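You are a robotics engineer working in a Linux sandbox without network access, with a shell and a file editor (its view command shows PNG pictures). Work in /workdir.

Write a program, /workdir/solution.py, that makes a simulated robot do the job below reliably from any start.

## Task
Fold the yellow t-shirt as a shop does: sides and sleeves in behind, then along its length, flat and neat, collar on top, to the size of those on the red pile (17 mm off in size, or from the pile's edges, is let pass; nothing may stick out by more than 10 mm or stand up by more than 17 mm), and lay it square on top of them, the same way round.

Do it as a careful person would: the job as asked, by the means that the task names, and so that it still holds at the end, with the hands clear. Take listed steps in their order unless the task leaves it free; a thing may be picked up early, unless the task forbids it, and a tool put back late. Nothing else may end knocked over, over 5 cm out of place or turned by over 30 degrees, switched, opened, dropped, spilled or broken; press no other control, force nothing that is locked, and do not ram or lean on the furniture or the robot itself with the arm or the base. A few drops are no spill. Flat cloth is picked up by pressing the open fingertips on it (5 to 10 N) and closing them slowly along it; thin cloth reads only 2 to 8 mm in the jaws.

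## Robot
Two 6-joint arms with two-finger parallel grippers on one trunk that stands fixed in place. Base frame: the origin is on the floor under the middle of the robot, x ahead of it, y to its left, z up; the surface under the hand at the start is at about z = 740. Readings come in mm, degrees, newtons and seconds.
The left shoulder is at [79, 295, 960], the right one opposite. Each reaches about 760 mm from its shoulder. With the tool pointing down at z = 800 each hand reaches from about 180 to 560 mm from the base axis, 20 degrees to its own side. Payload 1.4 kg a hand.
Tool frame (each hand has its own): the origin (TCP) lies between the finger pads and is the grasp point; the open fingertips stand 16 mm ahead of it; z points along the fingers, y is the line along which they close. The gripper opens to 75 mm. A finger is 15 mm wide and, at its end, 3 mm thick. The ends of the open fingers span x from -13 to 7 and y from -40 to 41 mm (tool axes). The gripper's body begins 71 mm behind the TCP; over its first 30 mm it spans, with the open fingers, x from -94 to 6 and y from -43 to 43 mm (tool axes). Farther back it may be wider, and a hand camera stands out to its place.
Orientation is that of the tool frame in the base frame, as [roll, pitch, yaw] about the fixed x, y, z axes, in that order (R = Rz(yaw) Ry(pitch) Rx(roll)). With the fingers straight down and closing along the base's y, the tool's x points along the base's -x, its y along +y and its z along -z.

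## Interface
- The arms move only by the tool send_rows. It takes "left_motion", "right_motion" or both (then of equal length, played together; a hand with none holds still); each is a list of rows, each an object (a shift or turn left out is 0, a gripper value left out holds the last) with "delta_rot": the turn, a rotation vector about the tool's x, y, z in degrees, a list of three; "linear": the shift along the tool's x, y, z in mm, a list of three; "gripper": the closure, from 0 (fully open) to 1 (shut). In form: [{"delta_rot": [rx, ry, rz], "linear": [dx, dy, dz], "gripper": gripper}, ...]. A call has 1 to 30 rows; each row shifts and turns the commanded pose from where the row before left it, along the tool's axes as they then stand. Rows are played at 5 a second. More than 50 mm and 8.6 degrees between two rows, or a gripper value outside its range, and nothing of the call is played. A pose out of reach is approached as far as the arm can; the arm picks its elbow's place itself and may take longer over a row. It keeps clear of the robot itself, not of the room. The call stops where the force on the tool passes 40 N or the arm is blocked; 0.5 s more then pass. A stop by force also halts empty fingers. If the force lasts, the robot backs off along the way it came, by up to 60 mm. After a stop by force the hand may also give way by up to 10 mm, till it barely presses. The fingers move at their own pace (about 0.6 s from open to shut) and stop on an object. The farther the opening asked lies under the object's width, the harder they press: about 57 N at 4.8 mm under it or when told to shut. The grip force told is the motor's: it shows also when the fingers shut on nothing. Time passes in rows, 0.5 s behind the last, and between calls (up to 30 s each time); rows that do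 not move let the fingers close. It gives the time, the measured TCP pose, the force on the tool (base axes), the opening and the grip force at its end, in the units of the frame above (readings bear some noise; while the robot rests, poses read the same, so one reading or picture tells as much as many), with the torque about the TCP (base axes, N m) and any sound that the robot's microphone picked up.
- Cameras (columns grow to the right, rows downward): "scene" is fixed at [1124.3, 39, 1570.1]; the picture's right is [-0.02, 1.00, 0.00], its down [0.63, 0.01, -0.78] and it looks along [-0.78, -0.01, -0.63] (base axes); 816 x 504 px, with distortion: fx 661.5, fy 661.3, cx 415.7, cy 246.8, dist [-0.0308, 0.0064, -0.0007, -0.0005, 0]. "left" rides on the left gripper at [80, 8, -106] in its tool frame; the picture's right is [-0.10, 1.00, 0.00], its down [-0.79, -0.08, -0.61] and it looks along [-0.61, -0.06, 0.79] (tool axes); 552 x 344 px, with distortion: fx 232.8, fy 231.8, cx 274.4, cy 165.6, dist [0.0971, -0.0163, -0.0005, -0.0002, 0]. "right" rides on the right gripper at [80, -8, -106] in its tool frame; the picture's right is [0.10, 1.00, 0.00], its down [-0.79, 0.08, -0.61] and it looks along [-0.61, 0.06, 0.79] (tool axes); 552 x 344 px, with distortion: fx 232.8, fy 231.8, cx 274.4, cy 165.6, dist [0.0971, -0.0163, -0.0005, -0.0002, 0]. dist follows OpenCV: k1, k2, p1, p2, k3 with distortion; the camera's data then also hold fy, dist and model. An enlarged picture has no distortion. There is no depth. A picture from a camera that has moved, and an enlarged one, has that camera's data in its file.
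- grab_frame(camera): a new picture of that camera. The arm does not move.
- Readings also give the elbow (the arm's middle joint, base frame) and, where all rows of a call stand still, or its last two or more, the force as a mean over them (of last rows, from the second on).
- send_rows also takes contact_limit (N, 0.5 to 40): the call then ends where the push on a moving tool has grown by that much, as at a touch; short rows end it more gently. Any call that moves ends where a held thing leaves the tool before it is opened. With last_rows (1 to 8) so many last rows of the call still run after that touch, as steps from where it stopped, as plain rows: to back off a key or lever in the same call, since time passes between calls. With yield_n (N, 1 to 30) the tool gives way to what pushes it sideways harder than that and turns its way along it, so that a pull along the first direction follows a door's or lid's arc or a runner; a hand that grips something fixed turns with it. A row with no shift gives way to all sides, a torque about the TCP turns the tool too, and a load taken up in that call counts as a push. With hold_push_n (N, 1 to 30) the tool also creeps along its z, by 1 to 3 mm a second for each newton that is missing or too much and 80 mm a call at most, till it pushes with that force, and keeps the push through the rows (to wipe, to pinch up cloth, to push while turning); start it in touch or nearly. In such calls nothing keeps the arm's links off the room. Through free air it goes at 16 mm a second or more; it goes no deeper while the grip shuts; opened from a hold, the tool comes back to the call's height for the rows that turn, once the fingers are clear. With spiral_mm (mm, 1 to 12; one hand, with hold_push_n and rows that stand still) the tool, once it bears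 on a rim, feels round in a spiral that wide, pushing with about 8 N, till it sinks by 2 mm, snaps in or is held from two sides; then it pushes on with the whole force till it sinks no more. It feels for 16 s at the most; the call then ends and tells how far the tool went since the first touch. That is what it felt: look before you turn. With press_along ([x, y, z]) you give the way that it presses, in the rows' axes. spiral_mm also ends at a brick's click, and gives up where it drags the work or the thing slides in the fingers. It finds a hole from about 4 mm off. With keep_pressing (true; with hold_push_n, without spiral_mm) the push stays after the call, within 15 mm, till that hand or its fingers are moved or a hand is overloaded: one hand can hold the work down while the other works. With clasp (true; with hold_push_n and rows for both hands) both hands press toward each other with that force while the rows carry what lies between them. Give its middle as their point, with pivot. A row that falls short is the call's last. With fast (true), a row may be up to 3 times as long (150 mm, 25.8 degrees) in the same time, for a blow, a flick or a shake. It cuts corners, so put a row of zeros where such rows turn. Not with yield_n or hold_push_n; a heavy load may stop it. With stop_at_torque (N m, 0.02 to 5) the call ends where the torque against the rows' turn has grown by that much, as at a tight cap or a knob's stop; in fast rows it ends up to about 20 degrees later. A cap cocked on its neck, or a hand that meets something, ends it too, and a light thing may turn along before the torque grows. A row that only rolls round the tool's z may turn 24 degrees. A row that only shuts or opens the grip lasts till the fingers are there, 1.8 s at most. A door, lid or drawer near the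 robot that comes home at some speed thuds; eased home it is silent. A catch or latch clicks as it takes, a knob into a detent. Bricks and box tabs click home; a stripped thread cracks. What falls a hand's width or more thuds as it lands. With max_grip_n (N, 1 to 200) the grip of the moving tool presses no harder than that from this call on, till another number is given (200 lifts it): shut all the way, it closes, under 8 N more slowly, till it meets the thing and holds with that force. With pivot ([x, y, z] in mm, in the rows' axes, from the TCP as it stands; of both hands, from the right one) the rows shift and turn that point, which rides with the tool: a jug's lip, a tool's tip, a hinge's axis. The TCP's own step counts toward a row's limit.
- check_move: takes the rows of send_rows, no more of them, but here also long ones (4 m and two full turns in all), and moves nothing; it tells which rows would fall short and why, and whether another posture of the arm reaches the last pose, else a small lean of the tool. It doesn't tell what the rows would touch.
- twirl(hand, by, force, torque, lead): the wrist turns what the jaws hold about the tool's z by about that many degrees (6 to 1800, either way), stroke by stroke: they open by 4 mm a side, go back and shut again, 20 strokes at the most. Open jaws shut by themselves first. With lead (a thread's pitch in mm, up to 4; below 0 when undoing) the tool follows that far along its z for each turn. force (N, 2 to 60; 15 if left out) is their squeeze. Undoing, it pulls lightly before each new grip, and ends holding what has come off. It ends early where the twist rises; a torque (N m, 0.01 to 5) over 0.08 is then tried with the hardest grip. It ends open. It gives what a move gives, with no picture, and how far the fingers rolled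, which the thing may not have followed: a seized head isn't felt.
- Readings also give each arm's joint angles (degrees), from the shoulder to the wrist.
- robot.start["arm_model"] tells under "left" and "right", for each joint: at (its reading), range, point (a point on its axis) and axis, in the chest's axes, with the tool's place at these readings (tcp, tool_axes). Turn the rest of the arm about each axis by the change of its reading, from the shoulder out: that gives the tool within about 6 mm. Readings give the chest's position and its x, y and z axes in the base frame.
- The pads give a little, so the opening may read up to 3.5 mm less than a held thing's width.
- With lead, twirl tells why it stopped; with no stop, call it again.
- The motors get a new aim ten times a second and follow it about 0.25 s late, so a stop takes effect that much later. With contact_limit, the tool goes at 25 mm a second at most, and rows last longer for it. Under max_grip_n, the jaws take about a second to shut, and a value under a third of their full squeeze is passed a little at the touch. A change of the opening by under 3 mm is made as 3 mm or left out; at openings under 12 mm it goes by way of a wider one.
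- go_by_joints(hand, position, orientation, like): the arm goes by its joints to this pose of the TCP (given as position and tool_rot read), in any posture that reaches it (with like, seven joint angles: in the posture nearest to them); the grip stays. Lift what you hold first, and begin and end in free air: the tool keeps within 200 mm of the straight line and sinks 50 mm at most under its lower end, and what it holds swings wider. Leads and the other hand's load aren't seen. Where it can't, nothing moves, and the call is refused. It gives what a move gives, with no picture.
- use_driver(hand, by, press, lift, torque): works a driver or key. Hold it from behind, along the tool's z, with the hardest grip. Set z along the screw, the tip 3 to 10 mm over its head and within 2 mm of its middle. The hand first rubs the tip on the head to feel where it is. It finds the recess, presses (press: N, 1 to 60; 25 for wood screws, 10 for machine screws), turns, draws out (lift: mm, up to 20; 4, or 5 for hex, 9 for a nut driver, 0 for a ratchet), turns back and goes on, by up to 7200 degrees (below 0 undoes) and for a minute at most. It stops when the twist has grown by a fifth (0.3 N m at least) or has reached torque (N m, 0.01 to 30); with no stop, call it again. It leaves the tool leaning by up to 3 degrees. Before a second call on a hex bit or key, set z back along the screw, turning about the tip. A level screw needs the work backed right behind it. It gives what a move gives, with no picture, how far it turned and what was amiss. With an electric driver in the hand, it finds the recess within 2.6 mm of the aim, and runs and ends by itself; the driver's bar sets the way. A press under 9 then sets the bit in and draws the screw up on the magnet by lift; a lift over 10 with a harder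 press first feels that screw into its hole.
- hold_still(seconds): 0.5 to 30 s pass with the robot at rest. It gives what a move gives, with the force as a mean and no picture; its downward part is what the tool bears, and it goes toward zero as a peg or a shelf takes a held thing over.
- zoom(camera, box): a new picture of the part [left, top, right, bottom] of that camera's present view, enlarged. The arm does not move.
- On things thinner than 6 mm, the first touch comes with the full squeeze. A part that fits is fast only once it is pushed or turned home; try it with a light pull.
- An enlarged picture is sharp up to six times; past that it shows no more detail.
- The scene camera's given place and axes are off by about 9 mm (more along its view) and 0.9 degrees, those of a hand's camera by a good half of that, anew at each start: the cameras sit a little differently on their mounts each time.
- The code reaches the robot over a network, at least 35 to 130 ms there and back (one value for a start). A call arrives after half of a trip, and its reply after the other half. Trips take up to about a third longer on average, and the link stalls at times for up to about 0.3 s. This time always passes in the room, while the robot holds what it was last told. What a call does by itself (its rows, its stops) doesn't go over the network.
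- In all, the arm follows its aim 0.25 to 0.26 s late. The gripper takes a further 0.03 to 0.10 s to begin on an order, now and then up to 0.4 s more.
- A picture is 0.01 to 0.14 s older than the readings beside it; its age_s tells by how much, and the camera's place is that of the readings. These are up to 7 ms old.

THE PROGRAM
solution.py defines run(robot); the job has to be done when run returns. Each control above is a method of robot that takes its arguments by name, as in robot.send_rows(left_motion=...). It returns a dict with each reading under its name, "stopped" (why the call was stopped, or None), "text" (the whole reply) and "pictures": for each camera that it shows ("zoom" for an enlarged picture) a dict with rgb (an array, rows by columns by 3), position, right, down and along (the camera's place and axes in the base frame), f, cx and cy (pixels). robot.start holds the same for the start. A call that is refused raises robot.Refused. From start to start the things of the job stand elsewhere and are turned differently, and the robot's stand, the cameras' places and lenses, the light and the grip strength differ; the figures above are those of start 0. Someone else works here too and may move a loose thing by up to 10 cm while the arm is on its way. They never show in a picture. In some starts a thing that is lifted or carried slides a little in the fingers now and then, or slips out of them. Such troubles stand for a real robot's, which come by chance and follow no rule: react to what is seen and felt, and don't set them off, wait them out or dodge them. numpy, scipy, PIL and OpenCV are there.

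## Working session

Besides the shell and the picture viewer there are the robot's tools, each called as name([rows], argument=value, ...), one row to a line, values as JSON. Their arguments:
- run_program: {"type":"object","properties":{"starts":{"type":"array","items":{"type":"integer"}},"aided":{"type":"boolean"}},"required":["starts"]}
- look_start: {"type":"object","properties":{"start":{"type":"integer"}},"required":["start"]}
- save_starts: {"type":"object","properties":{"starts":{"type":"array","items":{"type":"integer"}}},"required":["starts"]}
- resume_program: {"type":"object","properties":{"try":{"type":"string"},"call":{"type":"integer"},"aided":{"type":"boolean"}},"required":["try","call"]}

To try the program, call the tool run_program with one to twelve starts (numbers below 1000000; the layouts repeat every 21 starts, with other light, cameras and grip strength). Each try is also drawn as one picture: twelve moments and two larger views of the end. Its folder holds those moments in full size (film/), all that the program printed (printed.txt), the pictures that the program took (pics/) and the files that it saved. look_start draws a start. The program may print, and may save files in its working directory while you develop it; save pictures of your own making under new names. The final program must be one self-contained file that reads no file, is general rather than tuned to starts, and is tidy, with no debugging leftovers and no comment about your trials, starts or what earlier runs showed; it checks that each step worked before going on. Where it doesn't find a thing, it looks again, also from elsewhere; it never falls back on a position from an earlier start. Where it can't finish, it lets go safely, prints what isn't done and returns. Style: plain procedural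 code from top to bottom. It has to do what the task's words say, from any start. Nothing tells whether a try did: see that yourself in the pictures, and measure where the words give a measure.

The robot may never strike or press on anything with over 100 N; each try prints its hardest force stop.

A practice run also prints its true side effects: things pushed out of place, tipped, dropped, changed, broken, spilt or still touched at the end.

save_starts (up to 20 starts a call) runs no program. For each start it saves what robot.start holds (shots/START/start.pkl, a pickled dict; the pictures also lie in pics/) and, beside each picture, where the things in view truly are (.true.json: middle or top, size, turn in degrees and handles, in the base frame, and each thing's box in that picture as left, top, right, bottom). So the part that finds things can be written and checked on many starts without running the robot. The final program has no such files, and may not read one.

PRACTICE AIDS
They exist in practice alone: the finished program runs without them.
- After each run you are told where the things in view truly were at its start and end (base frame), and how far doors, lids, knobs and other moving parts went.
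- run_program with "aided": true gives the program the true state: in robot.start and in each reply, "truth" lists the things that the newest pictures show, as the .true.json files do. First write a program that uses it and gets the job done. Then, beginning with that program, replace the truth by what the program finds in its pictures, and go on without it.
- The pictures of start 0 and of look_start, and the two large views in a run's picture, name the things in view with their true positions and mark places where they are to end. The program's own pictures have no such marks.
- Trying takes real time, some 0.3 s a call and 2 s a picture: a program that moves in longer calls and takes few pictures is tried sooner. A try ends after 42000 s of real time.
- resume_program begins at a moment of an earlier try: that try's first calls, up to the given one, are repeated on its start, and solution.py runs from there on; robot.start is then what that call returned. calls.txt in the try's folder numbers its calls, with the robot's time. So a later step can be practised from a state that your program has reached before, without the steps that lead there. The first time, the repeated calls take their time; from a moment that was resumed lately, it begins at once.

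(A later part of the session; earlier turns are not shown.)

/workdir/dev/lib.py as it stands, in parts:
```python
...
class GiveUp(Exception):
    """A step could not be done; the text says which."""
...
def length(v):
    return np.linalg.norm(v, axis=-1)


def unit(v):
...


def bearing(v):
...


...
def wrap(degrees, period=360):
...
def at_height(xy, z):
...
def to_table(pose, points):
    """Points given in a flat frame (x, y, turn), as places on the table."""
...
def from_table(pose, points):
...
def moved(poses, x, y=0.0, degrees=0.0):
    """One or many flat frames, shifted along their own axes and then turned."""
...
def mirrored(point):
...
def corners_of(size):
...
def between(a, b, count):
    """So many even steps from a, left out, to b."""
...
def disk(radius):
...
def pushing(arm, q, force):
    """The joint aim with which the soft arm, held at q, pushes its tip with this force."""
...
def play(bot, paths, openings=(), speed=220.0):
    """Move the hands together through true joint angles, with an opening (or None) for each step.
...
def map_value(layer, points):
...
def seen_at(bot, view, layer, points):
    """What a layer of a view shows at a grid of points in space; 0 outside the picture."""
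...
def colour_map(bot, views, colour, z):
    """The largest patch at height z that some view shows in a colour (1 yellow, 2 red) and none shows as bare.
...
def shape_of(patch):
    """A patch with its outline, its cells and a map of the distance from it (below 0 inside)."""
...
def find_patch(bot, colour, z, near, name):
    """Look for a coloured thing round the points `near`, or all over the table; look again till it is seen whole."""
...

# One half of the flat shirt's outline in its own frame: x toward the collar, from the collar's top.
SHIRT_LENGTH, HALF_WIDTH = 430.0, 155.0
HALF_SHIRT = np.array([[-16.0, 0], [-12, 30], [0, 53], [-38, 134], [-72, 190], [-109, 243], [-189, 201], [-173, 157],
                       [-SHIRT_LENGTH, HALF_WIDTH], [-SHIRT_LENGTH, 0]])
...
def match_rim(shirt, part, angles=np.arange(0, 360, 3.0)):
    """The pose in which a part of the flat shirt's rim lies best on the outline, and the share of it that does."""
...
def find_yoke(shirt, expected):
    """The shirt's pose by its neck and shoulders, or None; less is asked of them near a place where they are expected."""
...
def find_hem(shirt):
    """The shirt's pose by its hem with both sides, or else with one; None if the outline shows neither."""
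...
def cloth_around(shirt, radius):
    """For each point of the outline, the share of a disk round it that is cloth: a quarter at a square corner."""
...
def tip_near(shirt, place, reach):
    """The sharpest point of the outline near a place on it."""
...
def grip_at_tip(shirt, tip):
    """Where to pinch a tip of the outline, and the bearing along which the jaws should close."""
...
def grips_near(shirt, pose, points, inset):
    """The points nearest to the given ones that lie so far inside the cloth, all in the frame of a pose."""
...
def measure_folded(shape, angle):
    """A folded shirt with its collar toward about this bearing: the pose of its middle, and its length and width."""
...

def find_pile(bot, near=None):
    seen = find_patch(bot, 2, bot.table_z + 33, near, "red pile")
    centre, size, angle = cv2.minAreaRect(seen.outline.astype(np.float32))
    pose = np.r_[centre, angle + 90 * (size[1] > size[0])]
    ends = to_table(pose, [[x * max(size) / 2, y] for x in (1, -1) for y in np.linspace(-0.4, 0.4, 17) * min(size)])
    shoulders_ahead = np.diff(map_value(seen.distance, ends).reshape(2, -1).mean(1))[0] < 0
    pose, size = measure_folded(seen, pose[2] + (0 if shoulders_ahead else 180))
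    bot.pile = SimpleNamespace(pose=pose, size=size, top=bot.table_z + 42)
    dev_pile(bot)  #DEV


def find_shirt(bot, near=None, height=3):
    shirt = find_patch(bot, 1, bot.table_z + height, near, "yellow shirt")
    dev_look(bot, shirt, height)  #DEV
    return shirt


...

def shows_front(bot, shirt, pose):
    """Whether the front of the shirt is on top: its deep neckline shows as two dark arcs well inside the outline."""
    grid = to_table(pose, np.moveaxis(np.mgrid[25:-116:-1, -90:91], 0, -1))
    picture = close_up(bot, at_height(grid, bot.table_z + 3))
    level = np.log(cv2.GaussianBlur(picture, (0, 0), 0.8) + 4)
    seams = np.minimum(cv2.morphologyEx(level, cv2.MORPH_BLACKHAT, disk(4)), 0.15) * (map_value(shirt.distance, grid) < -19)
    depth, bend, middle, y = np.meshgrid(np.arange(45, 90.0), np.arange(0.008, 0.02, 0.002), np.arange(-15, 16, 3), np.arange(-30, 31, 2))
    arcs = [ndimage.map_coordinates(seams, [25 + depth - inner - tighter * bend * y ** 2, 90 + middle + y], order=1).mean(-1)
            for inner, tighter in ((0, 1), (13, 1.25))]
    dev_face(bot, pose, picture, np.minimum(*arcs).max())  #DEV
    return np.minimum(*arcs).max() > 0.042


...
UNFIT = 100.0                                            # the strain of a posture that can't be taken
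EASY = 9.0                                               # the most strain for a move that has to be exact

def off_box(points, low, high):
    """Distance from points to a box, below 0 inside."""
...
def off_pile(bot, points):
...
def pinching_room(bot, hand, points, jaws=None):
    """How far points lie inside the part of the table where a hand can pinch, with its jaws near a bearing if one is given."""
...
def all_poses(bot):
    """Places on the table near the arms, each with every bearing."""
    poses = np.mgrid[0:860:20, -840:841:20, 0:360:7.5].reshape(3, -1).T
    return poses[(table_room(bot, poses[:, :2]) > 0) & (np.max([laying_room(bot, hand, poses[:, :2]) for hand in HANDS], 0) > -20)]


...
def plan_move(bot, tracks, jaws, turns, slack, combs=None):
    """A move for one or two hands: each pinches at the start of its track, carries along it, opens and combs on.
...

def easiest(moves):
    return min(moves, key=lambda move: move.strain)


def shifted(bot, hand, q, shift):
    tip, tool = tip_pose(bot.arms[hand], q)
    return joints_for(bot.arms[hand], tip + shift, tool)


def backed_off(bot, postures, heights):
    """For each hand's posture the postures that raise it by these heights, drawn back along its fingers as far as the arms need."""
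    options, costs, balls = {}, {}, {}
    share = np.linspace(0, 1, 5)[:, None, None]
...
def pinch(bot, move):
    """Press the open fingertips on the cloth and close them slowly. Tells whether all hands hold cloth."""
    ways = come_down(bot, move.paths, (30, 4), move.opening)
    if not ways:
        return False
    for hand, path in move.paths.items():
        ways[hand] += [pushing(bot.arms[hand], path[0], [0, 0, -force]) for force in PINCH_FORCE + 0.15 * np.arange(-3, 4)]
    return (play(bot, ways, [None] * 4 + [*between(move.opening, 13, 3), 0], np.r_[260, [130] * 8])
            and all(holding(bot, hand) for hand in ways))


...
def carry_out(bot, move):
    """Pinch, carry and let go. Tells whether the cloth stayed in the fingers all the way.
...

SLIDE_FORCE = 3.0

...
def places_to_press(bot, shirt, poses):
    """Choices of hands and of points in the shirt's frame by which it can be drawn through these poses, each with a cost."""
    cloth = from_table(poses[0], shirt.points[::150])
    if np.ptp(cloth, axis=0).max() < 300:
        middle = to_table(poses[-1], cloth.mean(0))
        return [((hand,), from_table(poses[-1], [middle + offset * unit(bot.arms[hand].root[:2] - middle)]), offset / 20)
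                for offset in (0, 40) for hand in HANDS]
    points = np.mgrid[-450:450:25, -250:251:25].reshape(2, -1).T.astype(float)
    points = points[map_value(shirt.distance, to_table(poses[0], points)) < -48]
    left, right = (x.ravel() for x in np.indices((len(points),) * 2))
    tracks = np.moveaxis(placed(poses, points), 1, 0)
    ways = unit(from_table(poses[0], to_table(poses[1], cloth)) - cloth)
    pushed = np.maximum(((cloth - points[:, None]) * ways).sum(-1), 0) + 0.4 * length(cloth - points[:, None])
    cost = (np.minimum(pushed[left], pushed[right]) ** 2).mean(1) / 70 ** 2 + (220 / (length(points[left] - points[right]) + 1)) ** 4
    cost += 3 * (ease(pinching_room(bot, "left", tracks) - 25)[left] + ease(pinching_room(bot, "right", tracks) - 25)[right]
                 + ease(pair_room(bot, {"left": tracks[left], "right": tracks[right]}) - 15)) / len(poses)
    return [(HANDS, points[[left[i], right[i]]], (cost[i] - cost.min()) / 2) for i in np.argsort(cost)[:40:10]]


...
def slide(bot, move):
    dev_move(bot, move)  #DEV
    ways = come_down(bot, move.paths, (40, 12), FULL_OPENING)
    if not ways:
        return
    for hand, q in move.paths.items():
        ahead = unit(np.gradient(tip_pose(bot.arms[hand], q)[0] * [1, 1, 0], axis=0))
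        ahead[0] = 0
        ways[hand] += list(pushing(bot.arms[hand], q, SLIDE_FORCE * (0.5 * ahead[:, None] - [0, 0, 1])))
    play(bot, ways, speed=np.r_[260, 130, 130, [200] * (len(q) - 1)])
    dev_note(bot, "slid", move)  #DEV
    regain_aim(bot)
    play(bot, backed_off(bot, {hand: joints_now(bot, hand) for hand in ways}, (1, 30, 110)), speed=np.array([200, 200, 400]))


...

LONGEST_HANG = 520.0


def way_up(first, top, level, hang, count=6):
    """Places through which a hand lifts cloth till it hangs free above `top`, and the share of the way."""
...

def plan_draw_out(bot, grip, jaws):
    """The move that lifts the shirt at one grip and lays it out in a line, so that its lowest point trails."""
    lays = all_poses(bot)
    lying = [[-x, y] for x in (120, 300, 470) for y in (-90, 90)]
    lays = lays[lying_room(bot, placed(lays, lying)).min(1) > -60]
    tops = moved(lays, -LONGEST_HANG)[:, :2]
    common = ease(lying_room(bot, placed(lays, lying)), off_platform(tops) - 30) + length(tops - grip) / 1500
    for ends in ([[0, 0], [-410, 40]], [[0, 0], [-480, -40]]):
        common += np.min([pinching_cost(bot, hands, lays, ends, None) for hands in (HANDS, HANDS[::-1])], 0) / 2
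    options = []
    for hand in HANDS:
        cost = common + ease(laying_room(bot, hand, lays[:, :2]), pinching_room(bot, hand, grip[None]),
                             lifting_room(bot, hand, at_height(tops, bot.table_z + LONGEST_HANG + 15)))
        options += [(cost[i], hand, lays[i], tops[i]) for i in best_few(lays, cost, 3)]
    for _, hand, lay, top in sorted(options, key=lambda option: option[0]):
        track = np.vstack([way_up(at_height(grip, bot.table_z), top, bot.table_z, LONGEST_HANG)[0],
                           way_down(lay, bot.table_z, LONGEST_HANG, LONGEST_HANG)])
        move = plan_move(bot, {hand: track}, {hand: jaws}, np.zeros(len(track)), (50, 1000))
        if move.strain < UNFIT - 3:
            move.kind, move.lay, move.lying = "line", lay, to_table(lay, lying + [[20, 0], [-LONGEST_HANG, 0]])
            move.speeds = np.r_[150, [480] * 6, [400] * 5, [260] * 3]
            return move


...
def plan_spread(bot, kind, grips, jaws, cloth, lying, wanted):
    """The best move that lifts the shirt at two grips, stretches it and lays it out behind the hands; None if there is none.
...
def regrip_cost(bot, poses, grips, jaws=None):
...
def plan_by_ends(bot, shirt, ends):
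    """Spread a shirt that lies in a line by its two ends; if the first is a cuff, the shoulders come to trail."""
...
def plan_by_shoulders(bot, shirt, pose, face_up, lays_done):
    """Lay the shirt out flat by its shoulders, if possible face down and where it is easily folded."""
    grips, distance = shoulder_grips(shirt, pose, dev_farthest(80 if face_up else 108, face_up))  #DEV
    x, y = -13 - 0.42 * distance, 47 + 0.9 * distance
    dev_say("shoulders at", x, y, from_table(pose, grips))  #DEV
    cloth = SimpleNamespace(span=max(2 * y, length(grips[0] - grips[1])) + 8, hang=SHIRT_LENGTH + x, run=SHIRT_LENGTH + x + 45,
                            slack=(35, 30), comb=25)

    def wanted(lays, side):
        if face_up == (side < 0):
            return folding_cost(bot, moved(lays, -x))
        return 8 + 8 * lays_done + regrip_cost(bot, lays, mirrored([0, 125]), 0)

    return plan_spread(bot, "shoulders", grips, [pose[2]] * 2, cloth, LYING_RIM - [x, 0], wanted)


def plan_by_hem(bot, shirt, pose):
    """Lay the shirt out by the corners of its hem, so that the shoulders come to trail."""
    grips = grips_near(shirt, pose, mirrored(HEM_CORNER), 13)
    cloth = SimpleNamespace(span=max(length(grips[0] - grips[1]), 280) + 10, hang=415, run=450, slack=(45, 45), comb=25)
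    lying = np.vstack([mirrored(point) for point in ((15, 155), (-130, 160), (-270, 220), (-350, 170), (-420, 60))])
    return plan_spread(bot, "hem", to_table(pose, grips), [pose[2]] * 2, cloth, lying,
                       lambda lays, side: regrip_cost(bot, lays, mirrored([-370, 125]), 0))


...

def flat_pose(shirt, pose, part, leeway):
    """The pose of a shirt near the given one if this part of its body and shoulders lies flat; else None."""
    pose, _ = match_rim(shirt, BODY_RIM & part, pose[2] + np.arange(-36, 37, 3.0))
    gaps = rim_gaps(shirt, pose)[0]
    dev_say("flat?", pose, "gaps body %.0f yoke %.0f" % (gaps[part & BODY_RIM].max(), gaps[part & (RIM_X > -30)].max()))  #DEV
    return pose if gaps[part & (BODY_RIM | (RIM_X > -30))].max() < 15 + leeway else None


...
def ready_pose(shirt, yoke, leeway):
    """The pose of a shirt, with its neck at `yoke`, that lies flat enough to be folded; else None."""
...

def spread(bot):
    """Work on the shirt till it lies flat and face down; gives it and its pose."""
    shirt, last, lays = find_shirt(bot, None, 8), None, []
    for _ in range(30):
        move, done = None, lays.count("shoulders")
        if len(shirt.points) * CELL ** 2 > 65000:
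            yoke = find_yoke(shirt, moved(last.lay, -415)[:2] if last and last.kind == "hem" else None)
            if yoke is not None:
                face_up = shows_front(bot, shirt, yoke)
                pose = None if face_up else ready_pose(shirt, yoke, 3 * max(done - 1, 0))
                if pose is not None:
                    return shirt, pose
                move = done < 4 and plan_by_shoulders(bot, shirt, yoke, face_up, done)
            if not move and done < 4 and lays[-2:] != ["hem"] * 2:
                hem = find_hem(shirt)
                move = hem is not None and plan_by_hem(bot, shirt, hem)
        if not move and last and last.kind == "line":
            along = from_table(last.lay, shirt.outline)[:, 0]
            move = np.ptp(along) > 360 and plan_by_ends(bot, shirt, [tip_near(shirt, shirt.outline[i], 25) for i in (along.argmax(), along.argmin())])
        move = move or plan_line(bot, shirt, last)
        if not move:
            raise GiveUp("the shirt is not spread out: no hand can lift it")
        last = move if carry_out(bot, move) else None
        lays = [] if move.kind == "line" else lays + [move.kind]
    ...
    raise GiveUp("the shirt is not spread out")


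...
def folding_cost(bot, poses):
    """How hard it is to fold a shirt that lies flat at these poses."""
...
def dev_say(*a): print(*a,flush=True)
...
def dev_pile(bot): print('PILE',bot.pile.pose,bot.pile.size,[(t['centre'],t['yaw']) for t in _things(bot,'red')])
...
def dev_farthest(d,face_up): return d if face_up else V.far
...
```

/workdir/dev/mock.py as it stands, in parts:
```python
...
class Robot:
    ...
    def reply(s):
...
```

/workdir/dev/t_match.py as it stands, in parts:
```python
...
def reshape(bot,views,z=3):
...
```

```bash
cd /workdir/dev; cat > ed1.py <<'E'
import re
def sub(f,a,b,n=1):
    p=f'/workdir/dev/parts/{f}.py'; s=open(p).read(); assert s.count(a)>=1 and (n==0 or s.count(a)==n),(f,a,s.count(a)); open(p,'w').write(s.replace(a,b))
def between_(f,a,b,new):
    p=f'/workdir/dev/parts/{f}.py'; s=open(p).read(); i=s.index(a); j=s.index(b,i) if b else len(s); open(p,'w').write(s[:i]+new+s[j:])
E
cat > ed2.py <<'E'
from ed1 import *
between_('p2z_shape','def find_pile(','def find_shirt(','''def whole_thickness(bot, seen, colour, level):
    """The shape of a folded shirt that lies on a level, with all that its views show at any height of it."""
    shape = shape_of(np.any([colour_map(bot, seen.views, colour, level + z) for z in (1, 12, 23)], 0))
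    shape.views = [view for view in seen.views if view.camera in HANDS]
    return shape


def seams_ahead(bot, pile, pose):
    """How much of dark seams, as at a neckline, the top of the pile shows in the front half of a pose."""
    grid = at_height(to_table(pose, np.moveaxis(np.mgrid[5:80, -65:66], 0, -1)), bot.table_z + PILE_HEIGHT).astype(np.float32)
    seams = [0.0]
    for view in pile.views:
        red = cv2.erode(seen_at(bot, view, view.masks, grid)[..., 2], disk(12)) > 127
        level = cv2.GaussianBlur(np.log(seen_at(bot, view, view.rgb, grid).sum(-1, dtype=np.float32) + 4), (0, 0), 2)
        seams += list(cv2.morphologyEx(level, cv2.MORPH_BLACKHAT, disk(10))[red])
    return np.mean(np.square(seams))


def find_pile(bot):
    """Find the top shirt of the red pile: its pose, with x toward its collar, and its size."""
    near = bot.pile and to_table(bot.pile.pose, corners_of(bot.pile.size + 40))
    pile = whole_thickness(bot, find_patch(bot, 2, bot.table_z + 33, near, "red pile"), 2, bot.table_z + PILE_HEIGHT / 2)
    centre, size, angle = cv2.minAreaRect(pile.outline.astype(np.float32))
    angle = max(angle + 90 * (size[1] > size[0]) + np.array([0, 180]), key=lambda angle: seams_ahead(bot, pile, np.r_[centre, angle]))
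    pose, size = measure_folded(pile, wrap(angle))
    bot.pile = SimpleNamespace(pose=pose, size=size, top=bot.table_z + PILE_HEIGHT)
    dev_pile(bot)  #DEV


''')
sub('p2z_shape','SHIRT_LENGTH, HALF_WIDTH = 430.0, 155.0\n','SHIRT_LENGTH, HALF_WIDTH = 430.0, 155.0\n')
sub('p2z_shape',"# One half of the flat","PILE_HEIGHT = 42.0\n# One half of the flat")
sub('p2z_shape','def shows_front(bot, shirt, pose):','def shows_front(bot, shirt, pose, level):')
sub('p2z_shape','at_height(grid, bot.table_z + 3))\n    level = np.log(cv2.GaussianBlur(picture, (0, 0), 0.8) + 4)\n    seams = np.minimum(cv2.morphologyEx(level,','at_height(grid, level))\n    light = np.log(cv2.GaussianBlur(picture, (0, 0), 0.8) + 4)\n    seams = np.minimum(cv2.morphologyEx(light,')

# hands
sub('p3_hands','EASY = 9.0 ','EASY = 6.5 ')
sub('p3_hands','''    """Places on the table near the arms, each with every bearing."""
    poses = np.mgrid[0:860:20, -840:841:20, 0:360:7.5].reshape(3, -1).T
''','''    """Places on the table near the arms, each with every bearing, that of the pile among them."""
    poses = np.mgrid[0:860:20, -840:841:20, 0:360:7.5].reshape(3, -1).T + [0, 0, bot.pile.pose[2] % 7.5]
''')
sub('p3_hands','''        ways[hand] += [pushing(bot.arms[hand], path[0], [0, 0, -force]) for force in PINCH_FORCE + 0.15 * np.arange(-3, 4)]
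    return (play(bot, ways, [None] * 4 + [*between(move.opening, 13, 3), 0], np.r_[260, [130] * 8])''','''        ways[hand] += [pushing(bot.arms[hand], path[0], [0, 0, -force]) for force in PINCH_FORCE + np.r_[-4, 0.15 * np.arange(-3, 4)]]
    return (play(bot, ways, [None] * 5 + [*between(move.opening, 13, 3), 0], np.r_[260, [130] * 9])''')
sub('p3_hands','SLIDE_FORCE = 3.0','SLIDE_FORCE = 5.0')
sub('p3_hands','''    ways = unit(from_table(poses[0], to_table(poses[1], cloth)) - cloth)
    pushed = np.maximum(((cloth - points[:, None]) * ways).sum(-1), 0) + 0.4 * length(cloth - points[:, None])
    cost = (np.minimum(pushed[left], pushed[right]) ** 2).mean(1) / 70 ** 2 + (220 / (length(points[left] - points[right]) + 1)) ** 4
''','''    cost = (245 / (length(points[left] - points[right]) + 1)) ** 4
    for before, after in (poses[:2], poses[-2:]):
        ways = unit(from_table(before, to_table(after, cloth)) - cloth)
        pushed = np.maximum(((cloth - points[:, None]) * ways).sum(-1), 0) + 0.4 * length(cloth - points[:, None])
        cost += (np.minimum(pushed[left], pushed[right]) ** 2).mean(1) / 80 ** 2
''')
sub('p3_hands','''        ahead[0] = 0
        ways[hand] += list(pushing(bot.arms[hand], q, SLIDE_FORCE * (0.5 * ahead[:, None] - [0, 0, 1])))
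    play(bot, ways, speed=np.r_[260, 130, 130, [200] * (len(q) - 1)])''','''        ahead[0] = 0
        ways[hand] += [q[0], *pushing(bot.arms[hand], q, SLIDE_FORCE * (0.4 * ahead[:, None] - [0, 0, 1]))]
    play(bot, ways, speed=np.r_[260, 130, 130, 130, [200] * (len(q) - 1)])''')
sub('p3_hands','''def easiest(moves):
    return min(moves, key=lambda move: move.strain)
''','''def easiest(moves):
    return min(moves, key=lambda move: move.strain)


def plan_draw(bot, starts, ends, level, jaws, swing):
    """The move that pinches the cloth's edge at one or two places on a level and draws it a short way, turning by `swing`."""
    share, heights = np.array([0, 0, 0.3, 0.7, 1, 1]), np.array([0, 16, 24, 24, 18, 12])
    tracks = [at_height(start + share[:, None] * (end - start), level + heights) for start, end in zip(starts, ends)]
    move = easiest(plan_move(bot, dict(zip(hands, tracks)), dict.fromkeys(hands, jaws), swing * share, (20, 10)) for hands in (HANDS, HANDS[::-1]))
    move.follows, move.speeds = np.eye(2), 120.0
    return move
''')

# spreading
sub('p4_spread','''def plan_draw_out(bot, grip, jaws):''','''def plan_draw_out(bot, grip, jaws, level):''')
sub('p4_spread','way_up(at_height(grip, bot.table_z), top,','way_up(at_height(grip, level), top,')
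sub('p4_spread','dev_farthest(80 if face_up else 108, face_up))  #DEV','80 if face_up else 124)')
sub('p4_spread','''            return folding_cost(bot, moved(lays, -x))
''','''            return folding_cost(bot, moved(lays, -x)) + 0.3 * np.minimum(regrip_cost(bot, lays, TUG_GRIPS - [x - 10, 0]), 10)
''')
sub('p4_spread','LONGEST_HANG = 520.0\n','LONGEST_HANG = 520.0\nTUG_GRIPS = mirrored([-10, 80])                          # on the shoulders, beside the collar\n')
between_('p4_spread','def plan_by_hem(','def flat_pose(','''def plan_by_hem(bot, shirt, pose, face_up):
    """Lay the shirt out by the corners of its hem: face down if its face is known, else with the shoulders in reach."""
    grips = grips_near(shirt, pose, mirrored(HEM_CORNER), 13)
    cloth = SimpleNamespace(span=max(length(grips[0] - grips[1]), 280) + 10, hang=415, run=450, slack=(45, 45), comb=25)
    lying = np.vstack([mirrored(point) for point in ((15, 155), (-130, 160), (-270, 220), (-350, 170), (-420, 60))])

    def wanted(lays, side):
        cost = regrip_cost(bot, lays, mirrored([-370, 125]), 0)
        return np.minimum(cost + 8, 0.7 * folding_cost(bot, moved(lays, -417, 0, 180))) if face_up == (side > 0) else cost + 8

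    return plan_spread(bot, "hem", to_table(pose, grips), [pose[2]] * 2, cloth, lying, wanted)


def plan_tug(bot, shirt, yoke):
    """The short pull beside the collar that draws a ridge out of the yoke of a shirt whose body lies flat; else None."""
    pose = flat_pose(shirt, yoke, HEM_RIM, 0)
    if pose is None or off_box(from_table(pose, yoke[:2]), np.array([-70, -30]), np.array([-5, 30])) > 0:
        return None
    grips = grips_near(shirt, yoke, TUG_GRIPS, 11)
    move = plan_draw(bot, to_table(yoke, grips), to_table(pose, grips + [8, 0]), bot.table_z - 3, yoke[2], 0)
    move.kind, move.opening, move.lying = "tug", 30.0, to_table(pose, LYING_RIM)
    dev_say("tug? strain %.1f" % move.strain, from_table(pose, yoke[:2]))  #DEV
    return move if move.strain < 4 * EASY else None


def plan_line(bot, shirt, last):
    """The move that draws the shirt out by a cuff, or else by the sharpest tip that a hand can reach."""
    out_of_reach = np.maximum(25 - np.max([pinching_room(bot, hand, shirt.outline) for hand in HANDS], 0), 0)
    cost = cloth_around(shirt, 40) + out_of_reach / 100
    if last and last.kind == "line":
        cost += 0.001 * from_table(last.lay, shirt.outline)[:, 0]
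    else:
        cuff = to_table(match_rim(shirt, CUFF_RIM)[0], HALF_SHIRT[5:7])
        cost += 0.004 * length(shirt.outline[:, None] - cuff).min(1)
    return plan_draw_out(bot, *grip_at_tip(shirt, shirt.outline[cost.argmin()]), bot.table_z)


def plan_off_pile(bot, shirt):
    """The move that takes the shirt off the pile, if most of it lies there; else None."""
    if np.mean(off_pile(bot, shirt.points) < 0) < 0.6:
        return None
    rim = np.maximum(off_pile(bot, shirt.points), map_value(shirt.distance, shirt.points))
    distance = np.min([length(shirt.points - bot.arms[hand].root[:2]) for hand in HANDS], 0)
    cost = 5 * np.maximum(rim + 35, 0) + 3 * np.maximum(distance - 630, 0) + length(from_table(bot.pile.pose, shirt.points) - [100, 90])
    return plan_draw_out(bot, shirt.points[cost.argmin()], bot.pile.pose[2], bot.pile.top)


''')
between_('p4_spread','def spread(bot):',None,'''def plan_flattening(bot, shirt, yoke, face_up, moves):
    """The next move for a shirt that lies partly open, given the kinds of the moves since it was last drawn out; or None."""
    move = None
    if yoke is not None and not face_up and moves[-2:] != ["tug"] * 2:
        move = plan_tug(bot, shirt, yoke)
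    if not move and yoke is not None and moves.count("shoulders") < 3:
        move = plan_by_shoulders(bot, shirt, yoke, face_up, moves.count("shoulders"))
    if not move and moves.count("hem") < 2:
        hem = find_hem(shirt)
        move = hem is not None and plan_by_hem(bot, shirt, hem, face_up)
    return move


def spread(bot):
    """Work on the shirt till it lies flat and face down; gives it and its pose."""
    shirt, last, moves = find_shirt(bot, None, 8), None, []
    while bot.reply["time_s"] < PATIENCE:
        move = plan_off_pile(bot, shirt)
        if not move and len(shirt.points) * CELL ** 2 > 65000:
            yoke = find_yoke(shirt, expected_neck(last))
            face_up = None if yoke is None else bool(shows_front(bot, shirt, yoke, bot.table_z + 3))
            pose = ready_pose(shirt, yoke, min(1.5 * len(moves) - 6, 3)) if face_up is False else None
            if pose is not None:
                return shirt, pose
            move = len(moves) < 8 and plan_flattening(bot, shirt, yoke, face_up, moves)
        if not move and last and last.kind == "line":
            along = from_table(last.lay, shirt.outline)[:, 0]
            move = np.ptp(along) > 360 and plan_by_ends(bot, shirt, [tip_near(shirt, shirt.outline[i], 25) for i in (along.argmax(), along.argmin())])
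        move = move or plan_line(bot, shirt, last)
        if not move:
            raise GiveUp("the shirt is not spread out: no hand can lift it")
        last = move if carry_out(bot, move) else None
        moves = [] if move.kind == "line" else moves + [move.kind]
        shirt = find_shirt(bot, move.lying if last else np.vstack([move.lying, shirt.outline[::20]]))
    raise GiveUp("the shirt is not spread out")
''')
E
cp -r parts parts_old5; python3 ed2.py; grep -n "neck?" /workdir/runs/017_start3/printed.txt | head -30; grep -v '^  #' /workdir/runs/017_start3/printed.txt | grep -vE '^   (got|laid|edge|trim|beyond|after)' | cut -c1-120 | sed -n 1,140p
```

```text
73:neck? 3.43 [ 606.6  -38.1 -223.4]
90:neck? 0.71 [ 353.7 -399.1 -135.3]
106:neck? 0.61 [ 346.  -396.9 -126.8]
156:neck? 1.00 [ 540.1 -431.5  -55.7]
175:neck? 0.68 [ 634.3 -414.6  -81.2]
202:neck? 3.71 [ 730.9 -335.5    5.7]
215:neck? 0.64 [ 333.  -253.1 -166.2]
298:neck? 1.98 [ 477.2 -439.8  -78.5]
349:neck? 4.08 [ 741.2 -287.1    6.9]
namespace(far=140)
wall start 05:27:16
PILE [ 259.6 -488.4  141. ] [216.9 179.7] [([268.0, -499.0, 771.0], -131.0), ([272.0, -495.0, 750.0], -133.0)]
LOOK #50 after heap t=2min area 31500 views 7 {'centre': [465.0, -296.0, 772.0], 'top_z': 857.0} 
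MOVE line strain 0.2 cost 0.0 [580.  60.  90.] right [ 490.4 -190.5  741.4]->[580.   60.  755.2] jaws [76.3 34.7] lean [
LOOK #62 after line t=11min area 47024 views 5 {'centre': [561.0, -110.0, 758.0], 'top_z': 813.0} 
MOVE line strain 0.2 cost 0.0 [580.  60.  90.] right [ 525.  -239.6  741.5]->[580.   60.  755.3] jaws [59.9 34.7] lean [
LOOK #77 after line t=17min area 38788 views 7 {'centre': [597.0, -94.0, 759.0], 'top_z': 799.0} 
MOVE line strain 0.6 cost 0.0 [580.  60.  90.] right [ 683.7 -209.2  744.3]->[580.   60.  755.3] jaws [ 102.5 -145.3] le
LOOK #89 after line t=24min area 42208 views 5 {'centre': [583.0, -113.0, 760.0], 'top_z': 797.0} 
MOVE line strain 0.2 cost 0.0 [580.  60.  90.] right [ 625.5 -253.9  743.6]->[580.   60.  755.3] jaws [ 124.2 -145.3] le
LOOK #104 after line t=29min area 47752 views 7 {'centre': [571.0, -135.0, 757.0], 'top_z': 790.0} 
MOVE ends strain 0.9 cost 0.8 [ 680.  -180.     7.5] left [585.5  55.  743.6]->[650.6  43.1 755.3] jaws [ 92.1 156.2] le
LOOK #116 after ends t=34min area 92440 views 5 {'centre': [619.0, -198.0, 748.0], 'top_z': 773.0} 
neck? 3.43 [ 606.6  -38.1 -223.4]
one side? 0.68 [ 533.1 -360.4  237.1]
FACE truly down score 0.018  ('neck', array([-4.6,  6.4]))
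flat? [ 605.5 -518.5  278.1] gaps body 144 yoke 150
shoulders at -71.8 173.0 [[ -71.8  173.5]
 [ -75.1 -171.4]]
MOVE shoulders strain 2.2 cost 11.8 [ 400. -340.  225.] right [ 717.8 -394.3  745.2]->[ 525.2 -465.2  755.3] jaws [67.1 
LOOK #131 after shoulders t=39min area 137572 views 5 {'centre': [490.0, -256.0, 744.0], 'top_z': 765.0} 
neck? 0.71 [ 353.7 -399.1 -135.3]
FACE truly down score 0.018  ('neck', array([-8. , -0.7]))
flat? [ 330.7 -391.5 -137.1] gaps body 21 yoke 21
shoulders at -71.8 173.0 [[ -70.3  176.8]
 [ -72.3 -175.3]]
MOVE shoulders strain 1.9 cost 10.2 [ 400.  -340.   232.5] right [ 528.1 -475.4  741.5]->[ 542.9 -449.6  755.3] jaws [44
LOOK #146 after shoulders t=46min area 141724 views 5 {'centre': [462.0, -236.0, 743.0], 'top_z': 763.0} 
neck? 0.61 [ 346.  -396.9 -126.8]
FACE truly down score 0.020  ('neck', array([-8.5, -0.1]))
flat? [ 326.2 -389.8 -129. ] gaps body 15 yoke 15
sleeves [array([-112.2,  261.7]), array([-115.6, -228. ])] neck [-7.  19.9]
try at [ 326.2 -389.8 -129. ] strain 1.6 rough 2.5
MOVE side strain 1.6 cost 0.0  right [ 230.  -172.   744.3]->[ 377.3 -291.5  762.3] jaws [141.  136.4] lean [35.  0.] le
LOOK #175 after side t=50min area 111760 views 9 {'centre': [482.0, -247.0, 745.0], 'top_z': 771.0} 
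flat? [ 334.  -392.4 -127.6] gaps body 14 yoke 9
edge -1 at collar 95 hem 102 rough 4.4
try at [ 334.  -392.4 -127.6] strain 114.2 rough 54.4
make way [ 334.  -392.4 -127.6] -> [ 627.6 -401.5  330. ] share 1
MOVE slide strain 3.8 cost 0.0 [ 627.6 -401.5  -30. ] left [ 582.9 -110.8  748.8]->[ 315.4 -192.3  747. ] jaws [ 52.4 15
   slid left [-0.9 -0.1 -1.8] w75.0 right [-0.1  6.3 -2.6] w74.7 
LOOK #189 after slide t=53min area 102588 views 7 {'centre': [437.0, -272.0, 746.0], 'top_z': 773.0} 
flat? [ 603.6 -439.9  -39.1] gaps body 63 yoke 63
SPOILT the shirt no longer lies flat
LOOK #199 after slide t=53min area 99924 views 7 {'centre': [437.0, -272.0, 746.0], 'top_z': 773.0} 
neck? 1.00 [ 540.1 -431.5  -55.7]
FACE truly down score 0.032  ('neck', array([ 0.6, -5.4]))
flat? [ 601.3 -443.6  -39.4] gaps body 99 yoke 67
shoulders at -36.519999999999996 97.4 [[-34.8  98.1]
 [-33.4 -93.3]]
hem? 0.60 [ 222.1 -486.   231.8]
hem, one side? 0.84 [ 223.4 -487.   232. ]
MOVE hem strain 3.5 cost 4.1 [ 720. -140.   15.] right [ 610.  -244.   743.6]->[ 759.4 -287.1  755.3] jaws [52.   0.6] l
LOOK #217 after hem t=59min area 138812 views 7 {'centre': [599.0, -219.0, 744.0], 'top_z': 769.0} 
neck? 0.68 [ 634.3 -414.6  -81.2]
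FACE truly down score 0.019  ('neck', array([-6.9, -1.2]))
flat? [ 629.6 -422.6  -81.6] gaps body 21 yoke 9
shoulders at -71.8 173.0 [[ -65.3  168.4]
 [ -68.4 -174.4]]
hem? 0.75 [ 628.7 -424.6  278.2]
MOVE line strain 0.2 cost 0.0 [580.   60.   82.5] right [ 387.4 -344.3  741.5]->[580.   60.  755.3] jaws [24.4 34.7] lea
LOOK #232 after line t=67min area 58300 views 5 {'centre': [578.0, -175.0, 752.0], 'top_z': 795.0} 
MOVE ends strain 1.1 cost 0.9 [ 680.  -180.     7.5] left [581.1  55.4 743.6]->[650.2  46.1 755.3] jaws [ 87.7 139.6] le
LOOK #244 after ends t=73min area 108676 views 5 {'centre': [604.0, -197.0, 745.0], 'top_z': 770.0} 
neck? 3.71 [ 730.9 -335.5    5.7]
one side? 0.55 [ 448.1 -331.1  217.6]
hem? 0.88 [ 829.6 -159.5    9.8]
MOVE hem strain 1.7 cost 3.3 [ 720. -140.   15.] left [398.  -82.  741.5]->[681.    5.7 755.3] jaws [9.8 9.2] lean [10. 
LOOK #256 after hem t=78min area 144612 views 5 {'centre': [536.0, -199.0, 744.0], 'top_z': 770.0} 
neck? 0.64 [ 333.  -253.1 -166.2]
FACE truly down score 0.020  ('neck', array([-8.5,  3. ]))
flat? [ 339.8 -251.7 -165.2] gaps body 7 yoke 4
sleeves [array([-124.1,  234.4]), array([-111.8, -224. ])] neck [ 6.8 -0.4]
try at [ 339.8 -251.7 -165.2] strain 114.8 rough 33.4
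make way [ 339.8 -251.7 -165.2] -> [ 408.6 -369.4  232.5] share 1
MOVE slide strain 0.9 cost 0.0 [ 408.6 -369.4 -127.5] left [ 507.5 -103.9  748.1]->[ 451.1 -149.9  748.1] jaws [29.8 67.
   slid left [-6.4  0.4 -5.2] w75.0 right [ 0.4  2.7 -4.2] w75.0 
LOOK #270 after slide t=81min area 142760 views 5 {'centre': [531.0, -217.0, 744.0], 'top_z': 760.0} 
flat? [ 382.4 -361.9 -135.1] gaps body 10 yoke 10
try at [ 382.4 -361.9 -135.1] strain 1.1 rough 2.4
solution.py:1910: RuntimeWarning: invalid value encountered in arccos
  print('MOVE',DEV.last,'strain %.1f'%move.strain,'cost %.1f'%getattr(move,'cost',0),getattr(move,'lay',getattr(move,'go
MOVE side strain 1.1 cost 0.0  right [ 308.  -124.   740.3]->[ 454.9 -271.2  762.3] jaws [134.9 139.1] lean [nan  0.] le
   missed right [ 1.5  3.3 -0.3] w1.9 left [-3.6 -2.1 -2.7] w0.0 
time_s: 420.0
left_position: [564.2, 25.5, 759.2]
left_tool_rot: [-178.3, 33.6, -154.7]
left_force: [0.1, -0.3, 6.8]
left_ft_torque: [-0.03, 0.02, 0.0]
left_gripper_width: 0.0
left_grip_force: 44.9
left_joint angles: [33.0, 69.8, 0.0, 47.8, 41.6, 117.1, 52.7]
left_elbow: [284.1, 154.0, 1050.9]
right_position: [311.2, -117.5, 757.5]
right_tool_rot: [179.2, 0.7, -135.0]
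right_force: [0.3, 1.0, 7.4]

LOOK #281 after side missed t=85min area 145440 views 5 {'centre': [529.0, -212.0, 744.0], 'top_z': 759.0} 
flat? [ 387.9 -362.4 -132.8] gaps body 7 yoke 4
try at [ 387.9 -362.4 -132.8] strain 1.7 rough 2.1
MOVE side strain 1.7 cost 0.0  right [ 312.  -130.   740.3]->[ 453.8 -261.2  762.3] jaws [137.2 140.5] lean [0. 0.] left
LOOK #301 after side t=94min area 111652 views 5 {'centre': [550.0, -226.0, 745.0], 'top_z': 769.0} 
flat? [ 389.6 -360.6 -132.3] gaps body 8 yoke 2
edge -1 at collar 89 hem 98 rough 2.5
try at [ 389.6 -360.6 -132.3] strain 114.7 rough 73.2
make way [ 389.6 -360.6 -132.3] -> [ 539.8 -457.1  307.5] share 1
MOVE slide strain 2.6 cost 0.0 [ 539.8 -457.1  -52.5] left [623.3 -66.2 749. ]->[ 291.7 -174.8  746.1] jaws [ 62.7 142.5
   slid left [-2.9  3.4 -1.2] w74.7 right [-9.9  2.  -2.8] w74.7 
LOOK #315 after slide t=99min area 99820 views 7 {'centre': [427.0, -257.0, 747.0], 'top_z': 784.0} 
flat? [ 528.  -456.8  -55.1] gaps body 51 yoke 51
SPOILT the shirt no longer lies flat
LOOK #322 after slide t=100min area 100916 views 5 {'centre': [427.0, -257.0, 747.0], 'top_z': 784.0} 
neck? 1.98 [ 477.2 -439.8  -78.5]
one side? 0.73 [ 475.4 -445.3  288.3]
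FACE truly down score 0.039  ('neck', array([-4.5,  3.2]))
flat? [ 523.8 -455.2  303.4] gaps body 90 yoke 50
shoulders at -24.759999999999998 72.2 [[-24.8  74.8]
 [-28.1 -63.5]]
hem? 0.58 [ 151.2 -388.   215.5]
hem, one side? 0.75 [ 151.3 -388.2  215.4]
MOVE line strain 0.7 cost 0.0 [580.  60.  90.] right [ 646.4 -258.6  744.3]->[580.   60.  755.3] jaws [48.8 34.7] lean [
LOOK #339 after line t=107min area 49508 views 7 {'centre': [565.0, -153.0, 757.0], 'top_z': 810.0} 
MOVE ends strain 0.7 cost 0.8 [ 680.  -180.     7.5] left [579.7  64.2 743.6]->[650.6  43.1 755.3] jaws [53.5 55.9] lean
LOOK #354 after ends t=112min area 63908 views 7 {'centre': [657.0, -230.0, 751.0], 'top_z': 779.0} 
MOVE line strain 0.5 cost 0.0 [580.  60.  90.] right [ 686.3 -408.6  744.8]->[580.   60.  755.3] jaws [79.2 34.7] lean [
LOOK #366 after line t=116min area 55344 views 5 {'centre': [589.0, -165.0, 755.0], 'top_z': 784.0} 
MOVE ends strain 0.9 cost 0.9 [ 680.  -180.     7.5] left [567.5  74.3 743.6]->[650.4  44.7 755.3] jaws [104.7 139.5] le
LOOK #381 after ends t=120min area 86132 views 7 {'centre': [645.0, -211.0, 747.0], 'top_z': 767.0} 
neck? 4.08 [ 741.2 -287.1    6.9]
one side? 0.54 [ 486.1 -383.3  240.8]
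hem? 0.68 [ 309.2 -292.2  185.6]
hem, one side? 0.93 [ 309.4 -295.8  186.1]
MOVE line strain 0.2 cost 0.0 [580.  60.  90.] right [ 546.3 -389.1  741.5]->[580.   60.  755.3] jaws [31.3 34.7] lean [
LOOK #393 after line t=129min area 52368 views 5 {'centre': [569.0, -174.0, 753.0], 'top_z': 780.0} 
MOVE ends strain 1.1 cost 0.9 [ 680.  -180.     7.5] left [554.5  50.9 742.7]->[650.6  43.1 755.3] jaws [ 96.9 156.2] le
LOOK #405 after ends t=137min area 109448 views 5 {'centre': [594.0, -175.0, 749.0], 'top_z': 780.0} 
Not done: dev time limit
END cpu 119.074858656 min 137.52098124027253
                                                                                                                        
```

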